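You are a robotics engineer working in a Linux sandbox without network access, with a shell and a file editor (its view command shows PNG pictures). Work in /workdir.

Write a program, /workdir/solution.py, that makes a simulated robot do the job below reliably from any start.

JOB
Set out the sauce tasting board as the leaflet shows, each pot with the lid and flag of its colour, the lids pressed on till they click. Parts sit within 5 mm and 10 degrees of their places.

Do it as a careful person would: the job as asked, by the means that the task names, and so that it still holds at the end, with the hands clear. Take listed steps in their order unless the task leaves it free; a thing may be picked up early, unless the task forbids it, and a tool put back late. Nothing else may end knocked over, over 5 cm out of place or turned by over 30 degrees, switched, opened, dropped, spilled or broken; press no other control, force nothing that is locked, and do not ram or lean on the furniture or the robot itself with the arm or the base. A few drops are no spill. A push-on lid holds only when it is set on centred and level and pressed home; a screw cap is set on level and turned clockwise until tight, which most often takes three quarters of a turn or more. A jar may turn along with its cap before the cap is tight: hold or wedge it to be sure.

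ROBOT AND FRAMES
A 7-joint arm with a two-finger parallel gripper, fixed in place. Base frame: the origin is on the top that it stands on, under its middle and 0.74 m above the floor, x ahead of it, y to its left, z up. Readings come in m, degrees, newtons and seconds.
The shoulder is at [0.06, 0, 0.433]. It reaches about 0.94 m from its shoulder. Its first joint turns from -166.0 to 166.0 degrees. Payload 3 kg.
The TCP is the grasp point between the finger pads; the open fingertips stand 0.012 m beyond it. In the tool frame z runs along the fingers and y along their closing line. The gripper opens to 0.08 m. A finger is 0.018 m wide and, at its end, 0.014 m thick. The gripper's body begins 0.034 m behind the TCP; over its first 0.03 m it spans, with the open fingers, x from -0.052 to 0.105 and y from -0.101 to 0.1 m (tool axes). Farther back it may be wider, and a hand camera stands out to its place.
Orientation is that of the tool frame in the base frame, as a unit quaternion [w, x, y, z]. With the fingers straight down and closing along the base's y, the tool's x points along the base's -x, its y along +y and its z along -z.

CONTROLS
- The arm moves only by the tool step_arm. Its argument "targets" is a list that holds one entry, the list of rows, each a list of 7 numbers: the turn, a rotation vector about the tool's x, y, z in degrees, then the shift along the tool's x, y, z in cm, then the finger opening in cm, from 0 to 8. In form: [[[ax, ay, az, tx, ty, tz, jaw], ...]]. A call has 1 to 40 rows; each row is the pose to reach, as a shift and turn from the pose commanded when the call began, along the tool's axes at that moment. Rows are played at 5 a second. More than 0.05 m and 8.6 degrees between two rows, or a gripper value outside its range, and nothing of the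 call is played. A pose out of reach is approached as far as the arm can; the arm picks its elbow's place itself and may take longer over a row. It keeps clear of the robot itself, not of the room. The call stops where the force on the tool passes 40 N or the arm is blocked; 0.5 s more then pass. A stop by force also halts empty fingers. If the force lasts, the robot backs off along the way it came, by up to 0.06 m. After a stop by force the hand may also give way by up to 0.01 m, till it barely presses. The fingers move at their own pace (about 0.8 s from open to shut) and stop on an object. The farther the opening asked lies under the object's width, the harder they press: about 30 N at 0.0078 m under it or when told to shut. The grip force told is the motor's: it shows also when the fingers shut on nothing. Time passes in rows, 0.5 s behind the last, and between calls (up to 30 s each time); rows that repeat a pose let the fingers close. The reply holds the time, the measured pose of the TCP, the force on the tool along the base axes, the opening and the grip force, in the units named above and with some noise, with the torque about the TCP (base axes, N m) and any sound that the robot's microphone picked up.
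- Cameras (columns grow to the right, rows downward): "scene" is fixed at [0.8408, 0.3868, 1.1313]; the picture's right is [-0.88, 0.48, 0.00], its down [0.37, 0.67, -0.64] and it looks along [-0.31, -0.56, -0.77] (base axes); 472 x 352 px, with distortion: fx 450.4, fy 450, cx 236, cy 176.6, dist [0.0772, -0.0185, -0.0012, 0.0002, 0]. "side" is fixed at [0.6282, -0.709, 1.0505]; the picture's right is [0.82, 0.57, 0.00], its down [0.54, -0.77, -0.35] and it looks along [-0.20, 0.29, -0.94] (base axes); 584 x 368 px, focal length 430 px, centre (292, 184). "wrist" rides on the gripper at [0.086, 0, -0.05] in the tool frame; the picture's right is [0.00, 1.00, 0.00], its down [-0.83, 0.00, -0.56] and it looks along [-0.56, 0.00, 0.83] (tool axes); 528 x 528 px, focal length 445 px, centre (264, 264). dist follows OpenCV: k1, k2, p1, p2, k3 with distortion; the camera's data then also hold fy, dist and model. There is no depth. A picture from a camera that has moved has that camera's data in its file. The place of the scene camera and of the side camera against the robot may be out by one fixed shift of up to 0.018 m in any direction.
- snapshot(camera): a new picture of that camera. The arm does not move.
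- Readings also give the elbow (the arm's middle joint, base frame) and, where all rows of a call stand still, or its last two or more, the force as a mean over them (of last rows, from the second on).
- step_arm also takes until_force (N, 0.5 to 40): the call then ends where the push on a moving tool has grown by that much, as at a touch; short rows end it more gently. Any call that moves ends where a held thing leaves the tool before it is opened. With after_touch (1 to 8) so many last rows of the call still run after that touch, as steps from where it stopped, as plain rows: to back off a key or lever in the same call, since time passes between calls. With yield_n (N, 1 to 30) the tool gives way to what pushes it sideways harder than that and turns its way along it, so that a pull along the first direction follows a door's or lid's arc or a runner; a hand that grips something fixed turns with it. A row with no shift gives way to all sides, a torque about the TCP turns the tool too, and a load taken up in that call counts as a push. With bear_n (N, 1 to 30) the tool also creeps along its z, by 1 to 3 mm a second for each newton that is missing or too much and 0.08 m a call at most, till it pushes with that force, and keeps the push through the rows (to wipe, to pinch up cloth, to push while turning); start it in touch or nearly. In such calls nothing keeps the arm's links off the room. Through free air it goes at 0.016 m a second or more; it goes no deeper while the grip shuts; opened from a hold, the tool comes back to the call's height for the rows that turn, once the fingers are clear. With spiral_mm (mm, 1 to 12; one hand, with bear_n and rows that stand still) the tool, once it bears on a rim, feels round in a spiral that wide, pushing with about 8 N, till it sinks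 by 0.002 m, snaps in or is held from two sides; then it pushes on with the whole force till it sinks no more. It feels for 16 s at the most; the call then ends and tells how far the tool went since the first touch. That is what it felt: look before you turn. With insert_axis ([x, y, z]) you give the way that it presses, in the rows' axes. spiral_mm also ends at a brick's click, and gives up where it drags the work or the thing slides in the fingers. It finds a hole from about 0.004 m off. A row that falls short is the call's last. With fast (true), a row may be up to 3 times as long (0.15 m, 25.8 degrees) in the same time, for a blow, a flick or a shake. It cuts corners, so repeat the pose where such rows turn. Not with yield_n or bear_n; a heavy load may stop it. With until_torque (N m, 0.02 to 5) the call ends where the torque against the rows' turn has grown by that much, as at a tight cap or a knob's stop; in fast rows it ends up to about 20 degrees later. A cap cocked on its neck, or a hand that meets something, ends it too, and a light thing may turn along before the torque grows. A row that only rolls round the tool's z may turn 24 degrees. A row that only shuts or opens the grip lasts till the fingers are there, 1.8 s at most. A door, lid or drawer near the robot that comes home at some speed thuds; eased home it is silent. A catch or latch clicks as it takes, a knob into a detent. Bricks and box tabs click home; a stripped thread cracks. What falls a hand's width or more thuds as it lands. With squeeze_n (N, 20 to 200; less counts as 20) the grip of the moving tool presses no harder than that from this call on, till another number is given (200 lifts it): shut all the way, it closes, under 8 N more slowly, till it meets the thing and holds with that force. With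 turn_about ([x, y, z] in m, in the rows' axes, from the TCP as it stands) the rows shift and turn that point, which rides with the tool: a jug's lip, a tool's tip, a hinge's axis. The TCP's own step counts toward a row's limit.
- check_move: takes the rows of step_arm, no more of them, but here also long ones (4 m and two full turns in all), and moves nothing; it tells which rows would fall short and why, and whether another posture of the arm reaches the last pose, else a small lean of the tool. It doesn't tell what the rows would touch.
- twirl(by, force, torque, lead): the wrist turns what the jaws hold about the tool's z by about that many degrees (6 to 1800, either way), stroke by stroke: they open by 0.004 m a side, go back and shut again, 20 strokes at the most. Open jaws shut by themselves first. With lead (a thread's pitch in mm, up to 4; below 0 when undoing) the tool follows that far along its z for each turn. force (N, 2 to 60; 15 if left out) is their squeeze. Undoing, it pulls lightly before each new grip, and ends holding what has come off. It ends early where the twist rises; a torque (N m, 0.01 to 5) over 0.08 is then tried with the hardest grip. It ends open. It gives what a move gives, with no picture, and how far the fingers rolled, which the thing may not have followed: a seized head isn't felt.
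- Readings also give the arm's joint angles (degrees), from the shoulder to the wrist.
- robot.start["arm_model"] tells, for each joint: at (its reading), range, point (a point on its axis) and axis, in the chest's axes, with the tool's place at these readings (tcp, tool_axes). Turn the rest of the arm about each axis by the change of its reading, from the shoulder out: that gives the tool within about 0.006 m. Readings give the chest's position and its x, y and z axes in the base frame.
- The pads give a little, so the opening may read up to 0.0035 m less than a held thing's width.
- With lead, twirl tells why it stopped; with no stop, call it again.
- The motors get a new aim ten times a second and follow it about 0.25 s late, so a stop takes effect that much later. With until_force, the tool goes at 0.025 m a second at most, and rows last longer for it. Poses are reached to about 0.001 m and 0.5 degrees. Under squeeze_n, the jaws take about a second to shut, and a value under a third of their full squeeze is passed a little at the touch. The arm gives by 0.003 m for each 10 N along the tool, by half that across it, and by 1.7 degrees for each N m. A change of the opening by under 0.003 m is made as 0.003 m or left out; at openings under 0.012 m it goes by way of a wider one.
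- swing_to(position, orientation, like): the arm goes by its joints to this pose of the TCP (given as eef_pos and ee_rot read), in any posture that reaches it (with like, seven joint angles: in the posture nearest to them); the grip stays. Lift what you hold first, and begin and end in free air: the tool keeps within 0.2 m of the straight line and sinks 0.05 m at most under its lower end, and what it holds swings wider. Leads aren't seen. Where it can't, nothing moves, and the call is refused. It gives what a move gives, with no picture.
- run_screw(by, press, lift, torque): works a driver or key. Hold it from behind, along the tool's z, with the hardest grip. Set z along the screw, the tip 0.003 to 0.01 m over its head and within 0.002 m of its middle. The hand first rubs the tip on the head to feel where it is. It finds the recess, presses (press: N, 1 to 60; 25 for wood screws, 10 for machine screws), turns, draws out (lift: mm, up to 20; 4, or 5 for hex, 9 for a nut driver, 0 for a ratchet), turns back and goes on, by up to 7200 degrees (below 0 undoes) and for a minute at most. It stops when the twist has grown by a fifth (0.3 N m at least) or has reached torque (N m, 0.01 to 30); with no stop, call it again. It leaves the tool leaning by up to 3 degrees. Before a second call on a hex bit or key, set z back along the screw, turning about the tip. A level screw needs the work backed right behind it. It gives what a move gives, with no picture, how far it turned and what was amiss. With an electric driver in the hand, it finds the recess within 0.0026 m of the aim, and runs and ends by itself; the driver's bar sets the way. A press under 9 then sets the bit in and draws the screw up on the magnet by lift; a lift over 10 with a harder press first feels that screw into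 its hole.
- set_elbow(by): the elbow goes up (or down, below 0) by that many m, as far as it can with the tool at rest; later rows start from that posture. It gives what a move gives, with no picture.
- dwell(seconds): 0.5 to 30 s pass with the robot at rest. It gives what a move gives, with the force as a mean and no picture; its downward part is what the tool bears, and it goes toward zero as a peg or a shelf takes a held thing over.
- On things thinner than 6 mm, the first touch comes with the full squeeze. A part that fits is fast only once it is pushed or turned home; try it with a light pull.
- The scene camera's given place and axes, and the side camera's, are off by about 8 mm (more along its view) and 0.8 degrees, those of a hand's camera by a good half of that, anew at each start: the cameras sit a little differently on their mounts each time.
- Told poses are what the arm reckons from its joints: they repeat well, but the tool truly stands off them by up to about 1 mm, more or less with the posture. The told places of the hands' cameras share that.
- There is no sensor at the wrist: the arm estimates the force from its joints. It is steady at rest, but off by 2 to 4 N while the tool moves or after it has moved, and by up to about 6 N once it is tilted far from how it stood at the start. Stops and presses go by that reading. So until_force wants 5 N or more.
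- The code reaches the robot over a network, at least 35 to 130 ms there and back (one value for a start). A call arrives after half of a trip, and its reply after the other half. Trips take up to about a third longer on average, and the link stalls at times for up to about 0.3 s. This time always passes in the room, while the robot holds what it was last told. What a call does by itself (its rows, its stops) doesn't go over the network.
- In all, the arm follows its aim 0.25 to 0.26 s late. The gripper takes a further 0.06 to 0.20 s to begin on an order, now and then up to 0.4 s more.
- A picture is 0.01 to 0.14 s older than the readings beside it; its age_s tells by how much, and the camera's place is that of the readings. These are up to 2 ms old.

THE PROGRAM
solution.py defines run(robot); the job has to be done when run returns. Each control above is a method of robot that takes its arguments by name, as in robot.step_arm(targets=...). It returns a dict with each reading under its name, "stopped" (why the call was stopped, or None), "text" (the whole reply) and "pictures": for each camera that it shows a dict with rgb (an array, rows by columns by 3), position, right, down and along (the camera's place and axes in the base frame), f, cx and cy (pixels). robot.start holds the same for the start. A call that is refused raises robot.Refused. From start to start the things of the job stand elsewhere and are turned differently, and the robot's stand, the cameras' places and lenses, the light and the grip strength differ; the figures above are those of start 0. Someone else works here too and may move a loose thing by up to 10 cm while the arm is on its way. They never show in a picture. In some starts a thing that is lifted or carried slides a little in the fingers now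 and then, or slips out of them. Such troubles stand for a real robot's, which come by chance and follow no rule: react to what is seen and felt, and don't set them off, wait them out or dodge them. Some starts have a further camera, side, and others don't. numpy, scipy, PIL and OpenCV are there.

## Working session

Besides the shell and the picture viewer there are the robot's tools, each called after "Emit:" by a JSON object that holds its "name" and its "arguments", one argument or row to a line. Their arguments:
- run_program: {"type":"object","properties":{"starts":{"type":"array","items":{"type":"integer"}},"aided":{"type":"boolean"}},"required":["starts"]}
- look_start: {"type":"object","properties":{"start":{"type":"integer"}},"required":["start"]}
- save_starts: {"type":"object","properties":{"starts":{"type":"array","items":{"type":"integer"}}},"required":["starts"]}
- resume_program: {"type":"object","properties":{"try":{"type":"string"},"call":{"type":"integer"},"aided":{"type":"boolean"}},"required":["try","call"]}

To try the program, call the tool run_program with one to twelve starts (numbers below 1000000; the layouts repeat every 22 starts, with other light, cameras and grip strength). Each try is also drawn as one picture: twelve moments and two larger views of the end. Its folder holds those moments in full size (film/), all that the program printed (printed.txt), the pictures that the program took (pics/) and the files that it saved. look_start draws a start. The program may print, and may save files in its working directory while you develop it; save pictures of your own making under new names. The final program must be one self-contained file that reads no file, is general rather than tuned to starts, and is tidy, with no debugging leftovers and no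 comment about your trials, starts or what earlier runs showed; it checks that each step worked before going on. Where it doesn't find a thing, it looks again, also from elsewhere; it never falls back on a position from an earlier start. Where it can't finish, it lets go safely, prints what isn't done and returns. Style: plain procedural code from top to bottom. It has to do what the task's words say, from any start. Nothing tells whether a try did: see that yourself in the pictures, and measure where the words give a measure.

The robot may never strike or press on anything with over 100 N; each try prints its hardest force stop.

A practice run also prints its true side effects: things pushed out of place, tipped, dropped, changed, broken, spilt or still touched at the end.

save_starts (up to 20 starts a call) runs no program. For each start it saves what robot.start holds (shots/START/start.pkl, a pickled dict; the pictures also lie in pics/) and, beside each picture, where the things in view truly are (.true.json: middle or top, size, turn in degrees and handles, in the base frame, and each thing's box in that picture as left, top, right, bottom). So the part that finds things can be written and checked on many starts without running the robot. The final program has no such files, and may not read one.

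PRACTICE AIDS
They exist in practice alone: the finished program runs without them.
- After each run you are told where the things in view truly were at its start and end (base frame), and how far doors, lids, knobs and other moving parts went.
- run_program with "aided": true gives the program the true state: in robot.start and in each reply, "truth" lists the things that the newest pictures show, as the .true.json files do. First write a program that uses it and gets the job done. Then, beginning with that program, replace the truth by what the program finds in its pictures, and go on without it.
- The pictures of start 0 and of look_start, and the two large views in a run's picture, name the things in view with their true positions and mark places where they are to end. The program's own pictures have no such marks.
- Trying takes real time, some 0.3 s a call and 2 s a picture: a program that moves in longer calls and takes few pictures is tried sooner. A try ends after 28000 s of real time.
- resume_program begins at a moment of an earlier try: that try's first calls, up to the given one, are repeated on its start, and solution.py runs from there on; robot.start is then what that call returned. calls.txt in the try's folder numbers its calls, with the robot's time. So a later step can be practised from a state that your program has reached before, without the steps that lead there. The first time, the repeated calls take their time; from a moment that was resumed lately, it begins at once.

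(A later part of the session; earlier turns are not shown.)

Emit:
{"name": "run_program", "arguments": {
  "starts": [0,1,2,3,4,5,8,11],
  "aided": true
}}

```text
start 0: the program ran to its end; ended at 632 s after 367 calls; force stops 0; side effects: none; picture: runs/013_start0/film.png
truly, at the start (base frame, m): maple sauce pot middle [0.464, -0.655, 0.031], turned 17.0 degrees; yellow flag middle [0.44, -0.326, 0.05], turned 90.0 degrees; ginger sauce pot middle [0.379, -0.736, 0.031], turned 34.0 degrees; orange flag middle [0.44, -0.462, 0.05], turned 90.0 degrees; chilli sauce pot middle [0.505, -0.358, 0.027], turned 142.0 degrees; red flag middle [0.44, -0.258, 0.05], turned 90.0 degrees; herb sauce pot middle [0.345, -0.597, 0.031], turned 90.0 degrees; green flag middle [0.44, -0.394, 0.05], turned 90.0 degrees; celery cup middle [0.18, -0.792, 0.021], turned -160.0 degrees; carrot cup middle [0.209, -0.673, 0.055], turned 3.0 degrees; board handle middle [0.238, -0.12, 0.046], turned 90.0 degrees; board handle middle [0.238, -0.04, 0.046], turned 90.0 degrees; yellow pot lid middle [0.447, -0.154, 0.016], turned -176.0 degrees; orange pot lid middle [0.495, -0.268, 0.014], turned 157.0 degrees; red pot lid middle [0.304, 0.023, 0.015], turned 1.0 degrees; green pot lid middle [0.47, 0.027, 0.013], turned -78.0 degrees
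truly, at the end (base frame, m): maple sauce pot middle [0.318, -0.468, 0.043], turned 10.0 degrees; yellow flag middle [0.269, -0.468, 0.062], turned -90.0 degrees; ginger sauce pot middle [0.317, -0.396, 0.043], turned 26.0 degrees; orange flag middle [0.269, -0.397, 0.062], turned 90.0 degrees; chilli sauce pot middle [0.317, -0.324, 0.043], turned -70.0 degrees; red flag middle [0.269, -0.324, 0.062], turned -90.0 degrees; herb sauce pot middle [0.317, -0.252, 0.043], turned 110.0 degrees; green flag middle [0.267, -0.252, 0.062], turned 90.0 degrees; celery cup middle [0.18, -0.792, 0.021], turned -160.0 degrees; carrot cup middle [0.227, -0.288, 0.067], turned 45.0 degrees; board handle middle [0.275, -0.205, 0.058], turned 90.0 degrees; board handle middle [0.276, -0.516, 0.058], turned 90.0 degrees; yellow pot lid middle [0.318, -0.468, 0.062], turned 101.0 degrees; orange pot lid middle [0.496, -0.269, 0.014], turned 157.0 degrees; red pot lid middle [0.304, 0.024, 0.015], turned 1.0 degrees; green pot lid middle [0.471, 0.027, 0.012], turned -78.0 degrees
Not done: yellow lid, orange lid, red lid, green lid, green cup

start 1: the program ran to its end; ended at 1157 s after 684 calls; force stops 0; side effects: none; picture: runs/013_start1/film.png
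truly, at the start (base frame, m): maple sauce pot middle [0.523, -0.676, 0.022], turned -77.0 degrees; yellow flag middle [0.44, -0.326, 0.05], turned 90.0 degrees; ginger sauce pot middle [0.322, -0.688, 0.031], turned 162.0 degrees; orange flag middle [0.44, -0.462, 0.05], turned 90.0 degrees; chilli sauce pot middle [0.506, -0.508, 0.026], turned 121.0 degrees; red flag middle [0.44, -0.258, 0.05], turned 90.0 degrees; herb sauce pot middle [0.408, -0.604, 0.031], turned -5.0 degrees; green flag middle [0.44, -0.394, 0.05], turned 90.0 degrees; celery cup middle [0.423, -0.529, 0.055], turned -8.0 degrees; carrot cup middle [0.204, -0.663, 0.055], turned -166.0 degrees; board handle middle [0.238, -0.12, 0.046], turned 90.0 degrees; board handle middle [0.238, -0.04, 0.046], turned 90.0 degrees; yellow pot lid middle [0.355, -0.123, 0.016], turned 90.0 degrees; orange pot lid middle [0.506, -0.221, 0.012], turned 36.0 degrees; red pot lid middle [0.403, 0.013, 0.016], turned -109.0 degrees; green pot lid middle [0.485, 0.028, 0.012], turned -1.0 degrees
truly, at the end (base frame, m): maple sauce pot middle [0.365, -0.683, 0.033], turned 136.0 degrees; yellow flag middle [0.269, -0.468, 0.062], turned -90.0 degrees; ginger sauce pot middle [0.316, -0.396, 0.043], turned -165.0 degrees; orange flag middle [0.269, -0.396, 0.062], turned 90.0 degrees; chilli sauce pot middle [0.316, -0.324, 0.043], turned -70.0 degrees; red flag middle [0.269, -0.324, 0.062], turned -90.0 degrees; herb sauce pot middle [0.317, -0.252, 0.043], turned -52.0 degrees; green flag middle [0.267, -0.252, 0.062], turned 90.0 degrees; celery cup middle [0.226, -0.432, 0.067], turned -14.0 degrees; carrot cup middle [0.228, -0.288, 0.067], turned -122.0 degrees; board handle middle [0.275, -0.204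, 0.058], turned 90.0 degrees; board handle middle [0.275, -0.516, 0.058], turned 90.0 degrees; yellow pot lid middle [0.317, -0.468, 0.042], turned 172.0 degrees; orange pot lid middle [0.316, -0.396, 0.062], turned 0.0 degrees; red pot lid middle [0.316, -0.324, 0.062], turned 169.0 degrees; green pot lid middle [0.317, -0.252, 0.062], turned -19.0 degrees
Not done: yellow pot, yellow lid

start 2: the program ran to its end; ended at 785 s after 480 calls; force stops 0; side effects: none; picture: runs/013_start2/film.png
truly, at the start (base frame, m): maple sauce pot middle [0.45, -0.722, 0.031], turned -170.0 degrees; yellow flag middle [0.44, -0.326, 0.05], turned 90.0 degrees; ginger sauce pot middle [0.319, -0.687, 0.031], turned 35.0 degrees; orange flag middle [0.44, -0.462, 0.05], turned 90.0 degrees; chilli sauce pot middle [0.504, -0.574, 0.027], turned -112.0 degrees; red flag middle [0.44, -0.258, 0.05], turned 90.0 degrees; herb sauce pot middle [0.156, -0.638, 0.027], turned -173.0 degrees; green flag middle [0.44, -0.394, 0.05], turned 90.0 degrees; celery cup middle [0.24, -0.597, 0.055], turned 90.0 degrees; carrot cup middle [0.208, -0.722, 0.055], turned -131.0 degrees; board handle middle [0.238, -0.12, 0.046], turned 90.0 degrees; board handle middle [0.238, -0.04, 0.046], turned 90.0 degrees; yellow pot lid middle [0.355, -0.123, 0.016], turned 90.0 degrees; orange pot lid middle [0.471, -0.165, 0.016], turned 145.0 degrees; red pot lid middle [0.355, -0.033, 0.016], turned 90.0 degrees; green pot lid middle [0.445, -0.001, 0.016], turned 147.0 degrees
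truly, at the end (base frame, m): maple sauce pot middle [0.317, -0.468, 0.043], turned 72.0 degrees; yellow flag middle [0.269, -0.468, 0.062], turned -90.0 degrees; ginger sauce pot middle [0.317, -0.397, 0.043], turned 42.0 degrees; orange flag middle [0.266, -0.396, 0.062], turned 90.0 degrees; chilli sauce pot middle [0.316, -0.324, 0.043], turned -81.0 degrees; red flag middle [0.268, -0.324, 0.062], turned -90.0 degrees; herb sauce pot middle [0.316, -0.252, 0.043], turned -123.0 degrees; green flag middle [0.268, -0.252, 0.062], turned 90.0 degrees; celery cup middle [0.34, -0.973, 0.022], turned -96.0 degrees; carrot cup middle [0.226, -0.288, 0.067], turned -95.0 degrees; board handle middle [0.275, -0.205, 0.058], turned 90.0 degrees; board handle middle [0.273, -0.552, 0.03], turned -88.0 degrees; yellow pot lid middle [0.317, -0.468, 0.062], turned 36.0 degrees; orange pot lid middle [0.317, -0.397, 0.062], turned 79.0 degrees; red pot lid middle [0.316, -0.324, 0.062], turned -7.0 degrees; green pot lid middle [0.316, -0.252, 0.062], turned 139.0 degrees
Not done: green cup, black handle

start 3: the program ran to its end; ended at 560 s after 322 calls; force stops 0; side effects: none; picture: runs/013_start3/film.png
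truly, at the start (base frame, m): maple sauce pot middle [0.443, -0.732, 0.031], turned -163.0 degrees; yellow flag middle [0.44, -0.326, 0.05], turned 90.0 degrees; ginger sauce pot middle [0.405, -0.644, 0.031], turned -91.0 degrees; orange flag middle [0.44, -0.462, 0.05], turned 90.0 degrees; chilli sauce pot middle [0.429, -0.568, 0.031], turned -132.0 degrees; red flag middle [0.44, -0.258, 0.05], turned 90.0 degrees; herb sauce pot middle [0.34, -0.577, 0.031], turned 83.0 degrees; green flag middle [0.44, -0.394, 0.05], turned 90.0 degrees; celery cup middle [0.26, -0.605, 0.055], turned 0.0 degrees; carrot cup middle [0.197, -0.66, 0.055], turned -6.0 degrees; board handle middle [0.238, -0.12, 0.046], turned 90.0 degrees; board handle middle [0.238, -0.04, 0.046], turned 90.0 degrees; yellow pot lid middle [0.36, -0.148, 0.016], turned 89.0 degrees; orange pot lid middle [0.501, -0.191, 0.013], turned -64.0 degrees; red pot lid middle [0.355, -0.033, 0.016], turned 90.0 degrees; green pot lid middle [0.503, -0.021, 0.013], turned -49.0 degrees
truly, at the end (base frame, m): maple sauce pot middle [0.317, -0.469, 0.043], turned 18.0 degrees; yellow flag middle [0.269, -0.468, 0.062], turned -91.0 degrees; ginger sauce pot middle [0.317, -0.396, 0.043], turned -86.0 degrees; orange flag middle [0.269, -0.397, 0.062], turned 90.0 degrees; chilli sauce pot middle [0.317, -0.324, 0.043], turned -121.0 degrees; red flag middle [0.269, -0.324, 0.062], turned -90.0 degrees; herb sauce pot middle [0.317, -0.253, 0.043], turned 169.0 degrees; green flag middle [0.271, -0.252, 0.062], turned 90.0 degrees; celery cup middle [0.227, -0.432, 0.067], turned 173.0 degrees; carrot cup middle [0.227, -0.288, 0.067], turned 48.0 degrees; board handle middle [0.274, -0.516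, 0.058], turned 90.0 degrees; board handle middle [0.276, -0.205, 0.058], turned 90.0 degrees; yellow pot lid middle [0.317, -0.469, 0.062], turned 27.0 degrees; orange pot lid middle [0.317, -0.396, 0.062], turned -111.0 degrees; red pot lid middle [0.317, -0.324, 0.062], turned -13.0 degrees; green pot lid middle [0.317, -0.253, 0.062], turned -12.0 degrees
The board is set out.

start 4: the program ran to its end; ended at 716 s after 380 calls; force stops 0; side effects: none; picture: runs/013_start4/film.png
truly, at the start (base frame, m): maple sauce pot middle [0.513, -0.707, 0.031], turned 42.0 degrees; yellow flag middle [0.49, -0.326, 0.05], turned 90.0 degrees; ginger sauce pot middle [0.364, -0.737, 0.031], turned -113.0 degrees; orange flag middle [0.49, -0.462, 0.05], turned 90.0 degrees; chilli sauce pot middle [0.556, -0.466, 0.026], turned -70.0 degrees; red flag middle [0.49, -0.258, 0.05], turned 90.0 degrees; herb sauce pot middle [0.558, -0.298, 0.026], turned 22.0 degrees; green flag middle [0.49, -0.394, 0.05], turned 90.0 degrees; celery cup middle [0.376, -0.585, 0.055], turned 137.0 degrees; carrot cup middle [0.17, -0.722, 0.022], turned 84.0 degrees; board handle middle [0.288, -0.12, 0.046], turned 90.0 degrees; board handle middle [0.288, -0.04, 0.046], turned 90.0 degrees; yellow pot lid middle [0.405, -0.123, 0.016], turned 90.0 degrees; orange pot lid middle [0.543, -0.122, 0.015], turned 106.0 degrees; red pot lid middle [0.39, -0.034, 0.016], turned 21.0 degrees; green pot lid middle [0.55, 0.001, 0.012], turned -20.0 degrees
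truly, at the end (base frame, m): maple sauce pot middle [0.367, -0.469, 0.043], turned 174.0 degrees; yellow flag middle [0.316, -0.495, 0.038], turned 14.0 degrees; ginger sauce pot middle [0.366, -0.396, 0.043], turned -124.0 degrees; orange flag middle [0.319, -0.396, 0.062], turned 90.0 degrees; chilli sauce pot middle [0.367, -0.324, 0.043], turned 89.0 degrees; red flag middle [0.321, -0.324, 0.062], turned -90.0 degrees; herb sauce pot middle [0.368, -0.252, 0.043], turned -156.0 degrees; green flag middle [0.319, -0.252, 0.062], turned -90.0 degrees; celery cup middle [0.278, -0.432, 0.067], turned 154.0 degrees; carrot cup middle [0.277, -0.287, 0.067], turned 37.0 degrees; board handle middle [0.325, -0.204, 0.058], turned 91.0 degrees; board handle middle [0.324, -0.516, 0.058], turned 90.0 degrees; yellow pot lid middle [0.367, -0.469, 0.062], turned -152.0 degrees; orange pot lid middle [0.366, -0.396, 0.062], turned 70.0 degrees; red pot lid middle [0.367, -0.324, 0.062], turned -79.0 degrees; green pot lid middle [0.368, -0.252, 0.062], turned 3.0 degrees
Not done: yellow flag

start 5: the program ran to its end; ended at 762 s after 446 calls; force stops 0; side effects: none; picture: runs/013_start5/film.png
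truly, at the start (base frame, m): maple sauce pot middle [0.486, -0.728, 0.031], turned 82.0 degrees; yellow flag middle [0.44, -0.326, 0.05], turned 90.0 degrees; ginger sauce pot middle [0.485, -0.568, 0.031], turned 146.0 degrees; orange flag middle [0.44, -0.462, 0.05], turned 90.0 degrees; chilli sauce pot middle [0.489, -0.273, 0.031], turned 175.0 degrees; red flag middle [0.44, -0.258, 0.05], turned 90.0 degrees; herb sauce pot middle [0.395, -0.499, 0.031], turned -2.0 degrees; green flag middle [0.44, -0.394, 0.05], turned 90.0 degrees; celery cup middle [0.334, -0.591, 0.055], turned -46.0 degrees; carrot cup middle [0.26, -0.708, 0.055], turned -35.0 degrees; board handle middle [0.238, -0.12, 0.046], turned 90.0 degrees; board handle middle [0.238, -0.04, 0.046], turned 90.0 degrees; yellow pot lid middle [0.355, -0.123, 0.016], turned 90.0 degrees; orange pot lid middle [0.457, -0.182, 0.016], turned -119.0 degrees; red pot lid middle [0.31, 0.031, 0.013], turned 30.0 degrees; green pot lid middle [0.493, 0.007, 0.012], turned -74.0 degrees
truly, at the end (base frame, m): maple sauce pot middle [0.317, -0.468, 0.043], turned -157.0 degrees; ginger sauce pot middle [0.317, -0.396, 0.043], turned 138.0 degrees; orange flag middle [0.269, -0.396, 0.062], turned 90.0 degrees; chilli sauce pot middle [0.317, -0.324, 0.043], turned -76.0 degrees; red flag middle [0.269, -0.324, 0.062], turned -90.0 degrees; herb sauce pot middle [0.317, -0.252, 0.043], turned 5.0 degrees; green flag middle [0.269, -0.252, 0.062], turned 90.0 degrees; celery cup middle [0.227, -0.432, 0.067], turned -32.0 degrees; carrot cup middle [0.227, -0.288, 0.067], turned -40.0 degrees; board handle middle [0.255, -0.13, 0.028], turned 90.0 degrees; board handle middle [0.276, -0.204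, 0.058], turned 90.0 degrees; yellow pot lid middle [0.317, -0.468, 0.062], turned -9.0 degrees; orange pot lid middle [0.317, -0.396, 0.062], turned 177.0 degrees; red pot lid middle [0.317, -0.324, 0.062], turned -116.0 degrees; green pot lid middle [0.317, -0.252, 0.062], turned -66.0 degrees; tasting board middle [0.275, -0.36, 0.023], turned 90.0 degrees
Not done: black handle

start 8: the program ran to its end; ended at 725 s after 426 calls; force stops 0; side effects: none; picture: runs/013_start8/film.png
truly, at the start (base frame, m): maple sauce pot middle [0.74, 0.522, 0.031], turned -80.0 degrees; yellow flag middle [0.376, 0.49, 0.05], turned 180.0 degrees; ginger sauce pot middle [0.72, 0.231, 0.031], turned 86.0 degrees; orange flag middle [0.512, 0.49, 0.05], turned 180.0 degrees; chilli sauce pot middle [0.619, 0.501, 0.031], turned -92.0 degrees; red flag middle [0.308, 0.49, 0.05], turned 180.0 degrees; herb sauce pot middle [0.666, 0.435, 0.031], turned 1.0 degrees; green flag middle [0.444, 0.49, 0.05], turned 180.0 degrees; celery cup middle [0.752, 0.43, 0.055], turned -12.0 degrees; carrot cup middle [0.838, 0.337, 0.022], turned 104.0 degrees; board handle middle [0.17, 0.288, 0.046], turned 180.0 degrees; board handle middle [0.09, 0.288, 0.046], turned 180.0 degrees; yellow pot lid middle [0.173, 0.405, 0.016], turned 180.0 degrees; orange pot lid middle [0.198, 0.542, 0.015], turned 136.0 degrees; red pot lid middle [0.074, 0.399, 0.016], turned -46.0 degrees; green pot lid middle [0.054, 0.501, 0.016], turned -150.0 degrees
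truly, at the end (base frame, m): maple sauce pot middle [0.518, 0.367, 0.043], turned 108.0 degrees; yellow flag middle [0.518, 0.321, 0.062], turned 0.0 degrees; ginger sauce pot middle [0.446, 0.366, 0.043], turned 105.0 degrees; orange flag middle [0.449, 0.278, 0.041], turned -48.0 degrees; chilli sauce pot middle [0.374, 0.368, 0.043], turned -22.0 degrees; red flag middle [0.374, 0.319, 0.062], turned -180.0 degrees; herb sauce pot middle [0.302, 0.367, 0.043], turned 4.0 degrees; green flag middle [0.302, 0.318, 0.062], turned -180.0 degrees; celery cup middle [0.499, 0.246, 0.057], turned 3.0 degrees; carrot cup middle [0.837, 0.34, 0.022], turned 103.0 degrees; board handle middle [0.566, 0.325, 0.058], turned 0.0 degrees; board handle middle [0.255, 0.325, 0.058], turned -180.0 degrees; yellow pot lid middle [0.518, 0.367, 0.062], turned -59.0 degrees; orange pot lid middle [0.446, 0.366, 0.062], turned 102.0 degrees; red pot lid middle [0.374, 0.368, 0.062], turned 92.0 degrees; green pot lid middle [0.302, 0.367, 0.062], turned -159.0 degrees
Not done: orange flag, green cup, orange cup

start 11: the program ran to its end; ended at 678 s after 393 calls; force stops 0; side effects: none; picture: runs/013_start11/film.png
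truly, at the start (base frame, m): maple sauce pot middle [0.726, -0.15, 0.031], turned 19.0 degrees; yellow flag middle [0.542, 0.081, 0.05], turned 135.0 degrees; ginger sauce pot middle [0.602, -0.428, 0.023], turned 131.0 degrees; orange flag middle [0.638, -0.015, 0.05], turned 135.0 degrees; chilli sauce pot middle [0.633, 0.084, 0.026], turned 139.0 degrees; red flag middle [0.494, 0.129, 0.05], turned 135.0 degrees; herb sauce pot middle [0.704, 0.012, 0.026], turned -41.0 degrees; green flag middle [0.59, 0.033, 0.05], turned 135.0 degrees; celery cup middle [0.622, -0.237, 0.055], turned 24.0 degrees; carrot cup middle [0.722, -0.265, 0.055], turned -43.0 degrees; board handle middle [0.253, 0.084, 0.046], turned 135.0 degrees; board handle middle [0.197, 0.14, 0.046], turned 135.0 degrees; yellow pot lid middle [0.338, 0.164, 0.016], turned 135.0 degrees; orange pot lid middle [0.455, 0.202, 0.016], turned -76.0 degrees; red pot lid middle [0.257, 0.26, 0.016], turned -120.0 degrees; green pot lid middle [0.339, 0.344, 0.013], turned 65.0 degrees
truly, at the end (base frame, m): maple sauce pot middle [0.556, -0.107, 0.043], turned 138.0 degrees; yellow flag middle [0.521, -0.14, 0.062], turned -45.0 degrees; ginger sauce pot middle [0.504, -0.056, 0.043], turned 94.0 degrees; orange flag middle [0.471, -0.088, 0.062], turned 135.0 degrees; chilli sauce pot middle [0.453, -0.005, 0.043], turned -42.0 degrees; red flag middle [0.42, -0.039, 0.062], turned -45.0 degrees; herb sauce pot middle [0.402, 0.046, 0.043], turned 113.0 degrees; green flag middle [0.368, 0.012, 0.062], turned 135.0 degrees; celery cup middle [0.466, -0.146, 0.067], turned 58.0 degrees; carrot cup middle [0.364, -0.044, 0.067], turned -27.0 degrees; board handle middle [0.339, 0.051,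 0.058], turned 135.0 degrees; board handle middle [0.56, -0.17, 0.058], turned 135.0 degrees; yellow pot lid middle [0.556, -0.107, 0.062], turned -114.0 degrees; orange pot lid middle [0.504, -0.056, 0.062], turned -144.0 degrees; red pot lid middle [0.453, -0.005, 0.062], turned 37.0 degrees; green pot lid middle [0.402, 0.046, 0.062], turned 73.0 degrees
The board is set out.
```

```bash
cd /workdir && python3 rep.py 013
```

```text
0 | gP yP oP rP yL yL(noclick) !press_lid:yL#128 !press_lid:yL#135 !press_lid:yL#142 !press_lid:yL#149 !press_lid:yL#156 !press_lid:yL#163 !press_lid:yL#170 !press_lid:yL#177 !press_lid:yL#184 !press_lid:yL#191 !press_lid:yL#198 !press_lid:yL#205 !press_lid:yL#212 !press_lid:yL#219 yF rF oF gF2 oC bH bH | 632.1 #367 END ['yellow_lid', 'orange_lid', 'red_lid', 'green_lid', 'green_cup'] real 606s pics 86 swings 5
1 | oP rP gP park:yP#80 !!REFUSED:#91 !confirm:yP#102 park:yP#113 !confirm:yP#116 park:yP#127 !confirm:yP#130 !confirm:yP#144 park:yP#155 !confirm:yP#158 park:yP#169 !confirm:yP#172 park:yP#183 !confirm:yP#186 !confirm:yP#200 park:yP#211 !confirm:yP#214 park:yP#225 !confirm:yP#228 park:yP#239 !confirm:yP#242 !confirm:yP#256 rL gL oL3 yL(noclick) yL(noclick) yL(noclick) yL(noclick) yL(noclick) yL(noclick) yL(noclick) yL(noclick) yL(noclick) yL(noclick) yL(noclick) yL(noclick) yL(noclick) yF rF oF gF gC oC bH3 bH2 | 1156.6 #684 END ['yellow_pot', 'yellow_lid'] real 1045s pics 180 swings 19
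2 | [SLIP#37] !lose:oP#37 oP rP yP gP oL2 gL rL yL2 yF rF oF2 gF gF4 oC [SLIP#294] !travel:#294 gC-1 !lose:gC#294 lost3:gC#306 lost9:gC#333 bH8 !confirm:bH#371 lost3:gC#380 bH park:bH#395 !!REFUSED:#398 [out of reach#399] !travel:#399 park:bH#399 !!REFUSED:#402 [out of reach#403] !travel:#403 park:bH#403 !!REFUSED:#406 [out of reach#407] !travel:#407 park:bH#407 !!REFUSED:#410 [out of reach#411] !travel:#411 park:bH#411 !!REFUSED:#414 [out of reach#415] !travel:#415 park:bH#415 !!REFUSED:#418 [out of reach#419] !travel:#419 park:bH#419 !!REFUSED:#422 [out of reach#423] !travel:#423 park:bH#423 !!REFUSED:#426 [out of reach#427] !travel:#427 park:bH#427 !!REFUSED:#430 [out of reach#431] !travel:#431 park:bH#431 !!REFUSED:#434 [out of reach#435] !travel:#435 park:bH#435 !!REFUSED:#438 [out of reach#439] !travel:#439 park:bH#439 !!REFUSED:#442 [out of reach#443] !travel:#443 park:bH#443 !!REFUSED:#446 [out of reach#447] !travel:#447 park:bH#447 !!REFUSED:#450 [out of reach#451] !travel:#451 lost9:gC#480 | 784.5 #480 END ['green_cup', 'black_handle-'] real 731s pics 116 swings 20
3 | oP rP gP yP oL2 gL rL2 yL yF rF oF gF gC oC bH [out of reach#285] bH | 560.0 #322 END [] real 566s pics 85 swings 6
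4 | oP gP rP yP gL4 oL yL rL yF !confirm:yF#193 rF2 oF gF park:gC#254 gC park:oC#283 !confirm:oC#297 oC bH bH | 715.3 #380 END ['yellow_flag'] real 647s pics 99 swings 10
5 | oP [SLIP#53] !lose:rP#53 gP yP park:rP#94 !confirm:rP#108 rP gL oL2 rL yL yF8 rF oF4 yF3 !lose:yF#311 gF yF oC gC [SLIP#390] !lose:bH#390 bH | 761.8 #446 END ['black_handle-'] real 729s pics 118 swings 7
8 | oP rP gP yP gL oL3 rL yL yF rF gF oF8 oF8 !confirm:oF#292 park:oF#301 !lose:oF#305 gC8 !confirm:gC#352 bH bH3 | 724.7 #426 END ['orange_flag', 'green_cup', 'orange_cup'] real 771s pics 118 swings 6
11 | yP rP gP park:oP#85 oP oL gL5 !!REFUSED:#167 rL8(noclick) !confirm:rL#197 !press_lid:rL#207 yL2 yF rF2 oF gF oC gC bH bH | 678.0 #393 END [] real 639s pics 103 swings 8
```

```bash
cd /workdir && wc -l src/*.py && cat build.py
```

```text
  194 src/a_base.py
  183 src/b_motion.py
  274 src/c_see.py
  223 src/d_parts.py
  156 src/f_plan.py
  194 src/g_job.py
   70 src/z_dev.py
 1294 total
import sys,glob,re
dev=len(sys.argv)<2
parts=[open(f).read().strip('\n') for f in sorted(glob.glob('src/[a-y]_*.py'))]
s='\n\n\n'.join(parts)+'\n'
if dev: s+=open('src/z_dev.py').read()
else: s=re.sub(r'.*S\.dbg.*\n','',s)
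open('solution.py','w').write(s); compile(s,'solution.py','exec'); print(len(s.split('\n')),'lines')
```

```bash
cd /workdir && cat src/a_base.py src/b_motion.py
```

```text
"""Sets out the sauce tasting board in the leaflet's order: pots, lids, flags, cups, handles.

Lengths are in metres, angles in degrees, poses are 4x4 matrices in the base frame.
The board's frame lies on the table under its middle, x towards its labelled front, y along it.
A part's frame lies in the middle of its foot, z towards its top.
"""
import re
from types import SimpleNamespace

import cv2
import numpy as np
from numpy.linalg import inv, norm
from scipy import ndimage
from scipy.optimize import least_squares
from scipy.spatial.transform import Rotation

S = SimpleNamespace()


# ---------------------------------------------------------------- geometry

def shift(x=0.0, y=0.0, z=0.0):
    pose = np.eye(4)
    pose[:3, 3] = x, y, z
    return pose


def turn(x=0.0, y=0.0, z=0.0):
    pose = np.eye(4)
    pose[:3, :3] = cv2.Rodrigues(np.radians([float(x), float(y), float(z)]))[0]
    return pose


def nudge(six):
    """A small motion given as three millimetres and three degrees."""
    return shift(*np.asarray(six[:3]) / 1000) @ turn(*six[3:6])


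def apply(pose, points):
    return np.asarray(points) @ pose[:3, :3].T + pose[:3, 3]


def rotvec(pose):
    return Rotation.from_matrix(pose[..., :3, :3]).as_rotvec(degrees=True)


def unit(vectors):
    return vectors / (norm(vectors, axis=-1, keepdims=True) + 1e-12)


def angle_between(a, b):
    return np.degrees(np.arccos(np.clip(unit(a) @ unit(b), -1, 1)))


def blend(a, b, share):
    step = inv(a) @ b
    return a @ shift(*step[:3, 3] * share) @ turn(*rotvec(step) * share)


def ring(radius, z=0.0, count=60):
    a = np.arange(count) * 2 * np.pi / count
    return np.c_[radius * np.cos(a), radius * np.sin(a), np.full(count, z)]


def cone(low_radius, high_radius, low, high):
    return np.vstack([ring(low_radius, low), ring(high_radius, high)])


def grid(x0, x1, y0, y1, z0, z1, step=9.0):
    """Points that fill a box; by default only its corners."""
    axes = [np.linspace(a, b, int(np.ceil((b - a) / step)) + 1) for a, b in ((x0, x1), (y0, y1), (z0, z1))]
    return np.stack(np.meshgrid(*axes, indexing="ij"), -1).reshape(-1, 3)


def first_item(pair):
    return pair[0]


def tilt(pose):
    return angle_between(pose[:3, 2], UP)


def stood_up(pose):
    """The pose's orientation, turned the shortest way until its z points up."""
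    axis = unit(np.cross(pose[:3, 2], UP))
    return turn(*axis * tilt(pose)) @ shift(*-pose[:3, 3]) @ pose


UP = np.array([0.0, 0.0, 1.0])
DOWN = turn(y=180)
LENS = shift(0.086, 0, -0.05) @ turn(y=-34.25) @ turn(z=90)


# ---------------------------------------------------------------- the kit

MAT_TOP, WELL_FLOOR, BOARD_TOP, POT_RIM, LID_SEAT, LID_TOP = 0.010, 0.022, 0.036, 0.064, 0.056, 0.068
POT_ROW, FLAG_ROW, CUP_ROW = 0.042, -0.006, -0.048
COLUMN = {"yellow": -0.108, "orange": -0.036, "red": 0.036, "green": 0.108}
CUP_COLUMN = {"green": -0.072, "orange": 0.072}
HANDLE_COLUMN = (-0.156, 0.156)

MAT = (-0.105, 0.215, -0.38, 0.38)
FLAG_RACK = (0.152, 0.178, -0.125, 0.125, -1, 0.032)
HANDLE_RACK = (-0.089, 0.015, 0.225, 0.335, -1, 0.024)
TRAY = (-0.157, -0.031, 0.41, 0.611, -1, 0.014)
TRAY_FOOD = (-0.145, -0.045, 0.43, 0.61, -1, 0.045)

BAR = shift(z=0.064) @ turn(y=90)
ROUND = ("pot", "lid", "cup")
BODIES = {"pot": [cone(0.019, 0.02305, 0.0012, 0.0335), cone(0.02, 0.0255, 0, 0.042)],
          "lid": [cone(0.02895, 0.02905, 0, 0.0105)],
          "cup": [cone(0.0185, 0.023, 0, 0.06)],
          "flag": [grid(-0.0019, 0.0019, -0.0177, 0.0177, 0.055, 0.08), grid(-0.0019, 0.0019, -0.0047, 0.0047, 0, 0.055)],
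          "handle": [apply(BAR, np.vstack([cone(0.0068, 0.0068, -0.0505, 0.0505), cone(0.0055, 0.0055, -0.0518, 0.0518)])),
                     *(cone(0.0038, 0.0038, 0, 0.057) + [x, 0, 0] for x in (-0.04, 0.04))]}
RIMS = {"pot": (ring(0.0195), ring(0.02305, 0.0335)), "lid": (ring(0.029), ring(0.029, 0.0105)),
        "cup": (ring(0.0185), ring(0.0215, 0.06))}
STICKS = cone(0.02, 0.022, 0.06, 0.091)
LYING = {"pot": turn(y=82.5), "cup": turn(y=85.7), "flag": turn(y=90), "handle": turn(x=92.5)}
HEART = {"pot": 0.028, "lid": 0.007, "cup": 0.04, "flag": 0.064, "handle": 0.064}
FILLING = {kind: np.vstack([(1 - share) * body + share * np.roll(body, len(body) // 2 + 1, 0)
                            for body in bodies + [STICKS] * (kind == "cup") for share in (0, 0.2, 0.4)])
           for kind, bodies in BODIES.items()}


def kit():
    """The parts in the leaflet's order, each with its place on the board."""
    places = [("pot", colour, shift(POT_ROW, y, WELL_FLOOR)) for colour, y in COLUMN.items()]
    places += [("lid", colour, shift(POT_ROW, y, LID_SEAT)) for colour, y in COLUMN.items()]
    places += [("flag", colour, shift(FLAG_ROW, y, WELL_FLOOR)) for colour, y in COLUMN.items()]
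    places += [("cup", colour, shift(CUP_ROW, y, WELL_FLOOR)) for colour, y in CUP_COLUMN.items()]
    places += [("handle", "black", shift(0, y, WELL_FLOOR)) for y in HANDLE_COLUMN]
    return [SimpleNamespace(kind=kind, colour=colour, place=place, pose=None, hints=[], pressed=False)
            for kind, colour, place in places]


def partner(part, kind):
    return next(other for other in S.parts if other.kind == kind and other.colour == part.colour)


def heart(kind, pose):
    """The middle of a part's coloured bulk."""
    return apply(pose, UP * HEART[kind])


# ---------------------------------------------------------------- arm model

def forward(joints):
    """Tool poses, joint places and joint axes for rows of joint angles."""
    model, chest = S.robot.start["arm_model"], np.array(S.robot.start["chest position"])
    poses = np.tile(np.eye(4), (len(joints), 1, 1))
    places, axes = [], []
    for j in range(7):
        axis, place = unit(np.array(model["axis"][j])), chest + model["point"][j]
        places.append(poses[:, :3, :3] @ place + poses[:, :3, 3])
        axes.append(poses[:, :3, :3] @ axis)
        cross = np.cross(np.eye(3), axis)
        a = np.radians(joints[:, j] - model["at"][j])[:, None, None]
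        step = np.tile(np.eye(4), (len(joints), 1, 1))
        step[:, :3, :3] += np.sin(a) * cross + (1 - np.cos(a)) * (cross @ cross)
        step[:, :3, 3] = place - step[:, :3, :3] @ place
        poses = poses @ step
    home = shift(*chest + model["tcp"])
    home[:3, :3] = Rotation.from_matrix(np.array(model["tool_axes"]).T).as_matrix()
    return poses @ home, np.stack(places, 1), np.stack(axes, 1)


def postures(goals):
    """Elbow-up joint angles for tool poses, and the strain of each (inf: out of reach)."""
    goals = np.array(goals)
    low, high = np.array(S.robot.start["arm_model"]["range"]).T
    easy_low, easy_high = low + [25, 30, 100, 36, 40, 20, 22], high - [25, 8, 100, 7, 40, 20, 22]
    habit = np.array([0, 0, 0.01, 0, 0.002, 0, 0])
    bearing = np.degrees(np.arctan2(goals[:, 1, 3], goals[:, 0, 3] - 0.06))
    heading = np.degrees(np.arctan2(-goals[:, 1, 0] - goals[:, 0, 1], goals[:, 1, 1] - goals[:, 0, 0]))
    joints = np.tile([0.0, 25, 0, 120, 0, 35, 0], (len(goals), 1))
    joints[:, 0], joints[:, 6] = bearing, (bearing - heading + 225) % 360 - 225
    for weight in np.r_[np.geomspace(10, 1500, 26), [1500] * 8]:
        poses, places, axes = forward(joints)
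        miss = np.c_[goals[:, :3, 3] - poses[:, :3, 3],
                     0.2 * np.radians(rotvec(goals[:, :3, :3] @ poses[:, :3, :3].transpose(0, 2, 1)))]
        slope = np.radians(weight) * np.concatenate([np.cross(axes, poses[:, None, :3, 3] - places), 0.2 * axes], 2)
        beyond = joints - np.clip(joints, easy_low, easy_high)
        stiff = np.where(beyond > 0, 1 / (high - easy_high), np.where(beyond < 0, 1 / 18, 0))
        damping = 2e-4 + 2e-4 * weight ** 2 * norm(miss, axis=1, keepdims=True)
        normal = slope @ slope.transpose(0, 2, 1) + (stiff ** 2 + habit ** 2 + damping)[:, :, None] * np.eye(7)
        pull = (slope @ miss[:, :, None])[:, :, 0] * weight - stiff ** 2 * beyond - habit ** 2 * joints
        step = np.linalg.solve(normal, pull[:, :, None])[:, :, 0]
        joints = joints + step / np.maximum(1, np.abs(step).max(1, keepdims=True) / 25)
    strain = ((stiff * beyond) ** 2 + (habit * joints) ** 2).sum(1)
    good = (norm(miss, axis=1) < 0.001) & (joints > low + 1).all(1) & (joints < high - 1).all(1)
    return joints, np.where(good, strain, np.inf)


# ---------------------------------------------------------------- moving

def take_reading(reply):
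    w, x, y, z = reply["ee_rot"]
    S.reply = reply
    S.tool = shift(*reply["eef_pos"])
    S.tool[:3, :3] = Rotation.from_quat([x, y, z, w]).as_matrix()
    S.clicked = S.clicked or bool(re.search(r"heard.*(snap|click)", reply["text"]))


def rows_for(poses):
    steps = [inv(S.aim) @ pose for pose in poses]
    return [[[*map(float, rotvec(step)), *map(float, step[:3, 3] * 100), float(S.jaw * 100)] for step in steps]]


def play(poses, **options):
    """Runs the tool through the poses, one a row. False if it was stopped or fell short."""
    while poses:
        count = 1
        while count < min(40, len(poses)) and norm(rotvec(inv(S.aim) @ poses[count])) < 165:
            count += 1
        take_reading(S.robot.step_arm(targets=rows_for(poses[:count]), **options))
        if S.reply["stopped"] or "out of reach" in S.reply["text"]:
            S.aim = S.tool
            return False
        S.aim, poses = poses[count - 1], poses[count:]
    return True


def in_rows(corners, pace):
    """Cuts a path into rows of at most pace metres and 8 degrees, eased at both ends."""
    sizes = [max(norm(b[:3, 3] - a[:3, 3]) / pace, norm(rotvec(inv(a) @ b)) / 8, 1e-6)
             for a, b in zip(corners, corners[1:])]
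    marks = np.r_[0, np.cumsum(sizes)]
    speeds = np.r_[0.5, np.ones(int(marks[-1])), 0.5]
    rows = []
    for along in np.cumsum(speeds) / speeds.sum() * marks[-1]:
        k = min(np.searchsorted(marks, along) - 1, len(sizes) - 1)
        rows.append(blend(corners[k], corners[k + 1], (along - marks[k]) / sizes[k]))
    return rows


def move(goal, pace=0.02, **options):
    return play(in_rows([S.aim, goal], pace) + [goal], **options)


def set_jaw(opening, **options):
    S.jaw = min(opening, 0.08)
    play([S.aim] * 7, **options)


# ---------------------------------------------------------------- keeping clear

def solid(frame, x0, x1, y0, y1, z0, z1, rounding=0.0):
    """A box whose upright edges may be rounded, up to a cylinder."""
    pose = frame @ shift((x0 + x1) / 2, (y0 + y1) / 2, (z0 + z1) / 2)
    return SimpleNamespace(inverse=inv(pose), half=np.array([x1 - x0, y1 - y0, z1 - z0]) / 2, rounding=rounding)


def drum(frame, radius, z0, z1):
    return solid(frame, -radius, radius, -radius, radius, z0, z1, radius)


def distance(points, body):
    """From each point to the solid; below zero inside it."""
    x, y, z = (np.abs(apply(body.inverse, points)) - body.half + [body.rounding, body.rounding, 0]).T
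    side = np.hypot(np.maximum(x, 0), np.maximum(y, 0)) + np.minimum(np.maximum(x, y), 0) - body.rounding
    return np.maximum(side, z)


def gaps(points, solids):
    """The least distance to each solid; exact only for the near ones."""
    rough = [distance(points[::13], body).min() for body in solids]
    return np.array([gap if gap > 0.06 else distance(points, body).min() for gap, body in zip(rough, solids)])


def part_solids(kind, pose):
    if kind == "flag":
        return [solid(pose, -0.002, 0.002, -0.018, 0.018, 0.055, 0.08), solid(pose, -0.002, 0.002, -0.005, 0.005, 0, 0.055)]
    if kind == "handle":
        return [drum(pose @ BAR, 0.007, -0.052, 0.052), *(drum(pose @ shift(x), 0.004, 0, 0.06) for x in (-0.04, 0.04))]
    drums = {"pot": [(0.0225, 0, 0.02), (0.0255, 0.02, 0.042)], "lid": [(0.029, 0, 0.012)],
             "cup": [(0.021, 0, 0.091), (0.023, 0.03, 0.06)]}
    return [drum(pose, *size) for size in drums[kind]]


def supports():
    """What parts can rest on: table, mat, board, the racks of flags and handles."""
    return [solid(S.station, -2, 2, -2, 2, -1, 0), solid(S.station, *MAT, -1, MAT_TOP),
            solid(S.board, -0.08, 0.08, -0.17, 0.17, -1, BOARD_TOP),
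            solid(S.station, *FLAG_RACK), solid(S.station, *HANDLE_RACK)]


def surroundings():
    """The robot's stand, foot and post, and once they are found, the tray and the leaflet."""
    base = np.eye(4)
    stand = [solid(base, -0.3, 0.147, -0.135, 0.228, 0, 0.101), drum(shift(0.05), 0.085, 0.1, 0.5),
             drum(shift(-0.18, 0.17), 0.06, 0, 1.5)]
    return stand + S.beside


def obstacles(but=None):
    parts = [part for part in S.parts if part.pose is not None and part is not but and part is not S.held]
    return supports() + surroundings() + [body for part in parts for body in part_solids(part.kind, part.pose)]


def skin(*limits, step=0.01):
    """Points on the faces of a box."""
    points = grid(*limits, step)
    return points[((points == points.min(0)) | (points == points.max(0))).any(1)]


PALM = np.vstack([skin(-0.024, 0.024, -0.103, 0.103, -0.033, -0.033), skin(-0.033, 0.033, -0.105, 0.105, -0.1, -0.045),
                  skin(-0.054, -0.03, -0.023, 0.023, -0.08, -0.038), skin(0.03, 0.107, -0.022, 0.022, -0.075, -0.034),
                  cone(0.09, 0.09, -0.13, -0.16), cone(0.06, 0.06, -0.2, -0.28)])
FINGER = np.vstack([grid(-0.009 - slant / 8, 0.009 + slant / 8, slant / 2, 0.014 + slant, z, z, 0.005)
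                    for z in np.linspace(-0.032, 0.012, 10) for slant in [np.interp(z, [-0.03, -0.008], [0.014, 0])]])


def fingers(opening):
    return [(FINGER + [0, opening / 2, 0]) * [1, side, 1] for side in (1, -1)]


def hand(opening):
    return np.vstack([PALM, *fingers(opening)])


def swept(points, poses):
    return np.vstack([apply(pose, points) for pose in poses])


def raised(pose, height):
    """The pose drawn back and up to at least that height."""
    way = unit(UP - pose[:3, 2])
    return shift(*way * max(0, height - pose[2, 3]) / way[2]) @ pose


def route(goal, lowest):
    """Up, across as the joints would go, and down, at the first height that clears everything."""
    points, solids = hand(max(S.jaw, S.reply["width"])), obstacles()
    if S.held:
        points = np.vstack([points, apply(inv(S.grip), FILLING[S.held.kind])])
    best = (-np.inf, None)
    for height in max(lowest, S.aim[2, 3], goal[2, 3]) + np.arange(0, 0.21, 0.025):
        first, last = raised(S.aim, height), raised(goal, height)
        joints = postures([first, last])[0]
        count = 2 + int(np.abs((joints[1] - joints[0]) / [2.5, 3, 3, 3, 6, 6, 12]).max())
        between = forward(np.linspace(*joints, count))[0][1:-1]
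        between[:, 2, 3] = height
        path = [first, *between, last]
        best = max(best, (gaps(swept(points, path), solids).min(), path + [goal]), key=first_item)
        if best[0] > 0.02:
            break
    return best[1]


def swing(goal):
    """Goes by the joints, high over the table, into an easy posture."""
    over = raised(goal, 0.3)
    x, y, z, w = Rotation.from_matrix(over[:3, :3]).as_quat().tolist()
    joints, strain = postures([over])
    move(raised(S.aim, 0.3), 0.04)
    try:
        take_reading(S.robot.swing_to(position=over[:3, 3].tolist(), orientation=[w, x, y, z],
                                      **({"like": joints[0].tolist()} if strain[0] < np.inf else {})))
    except S.robot.Refused:
        return
    S.aim = S.tool


def travel(goal):
    """Takes the tool to a pose in free air. True if it got there."""
    S.aim = S.tool
    unseen = any(part.pose is None for part in S.parts)
    lowest = (0.2 if unseen else 0) if S.held else 0.14
    path = route(goal, lowest)
    twisted = abs(S.reply["joint angles"][2]) > 45 and not S.held
    if twisted or "fall short" in S.robot.check_move(targets=rows_for(path[:-2:1 + len(path) // 30] + path[-2:]))["text"]:
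        swing(goal)
        path = route(goal, lowest)
    return play(in_rows([S.aim] + path, 0.03 if S.held else 0.045) + [goal])
```

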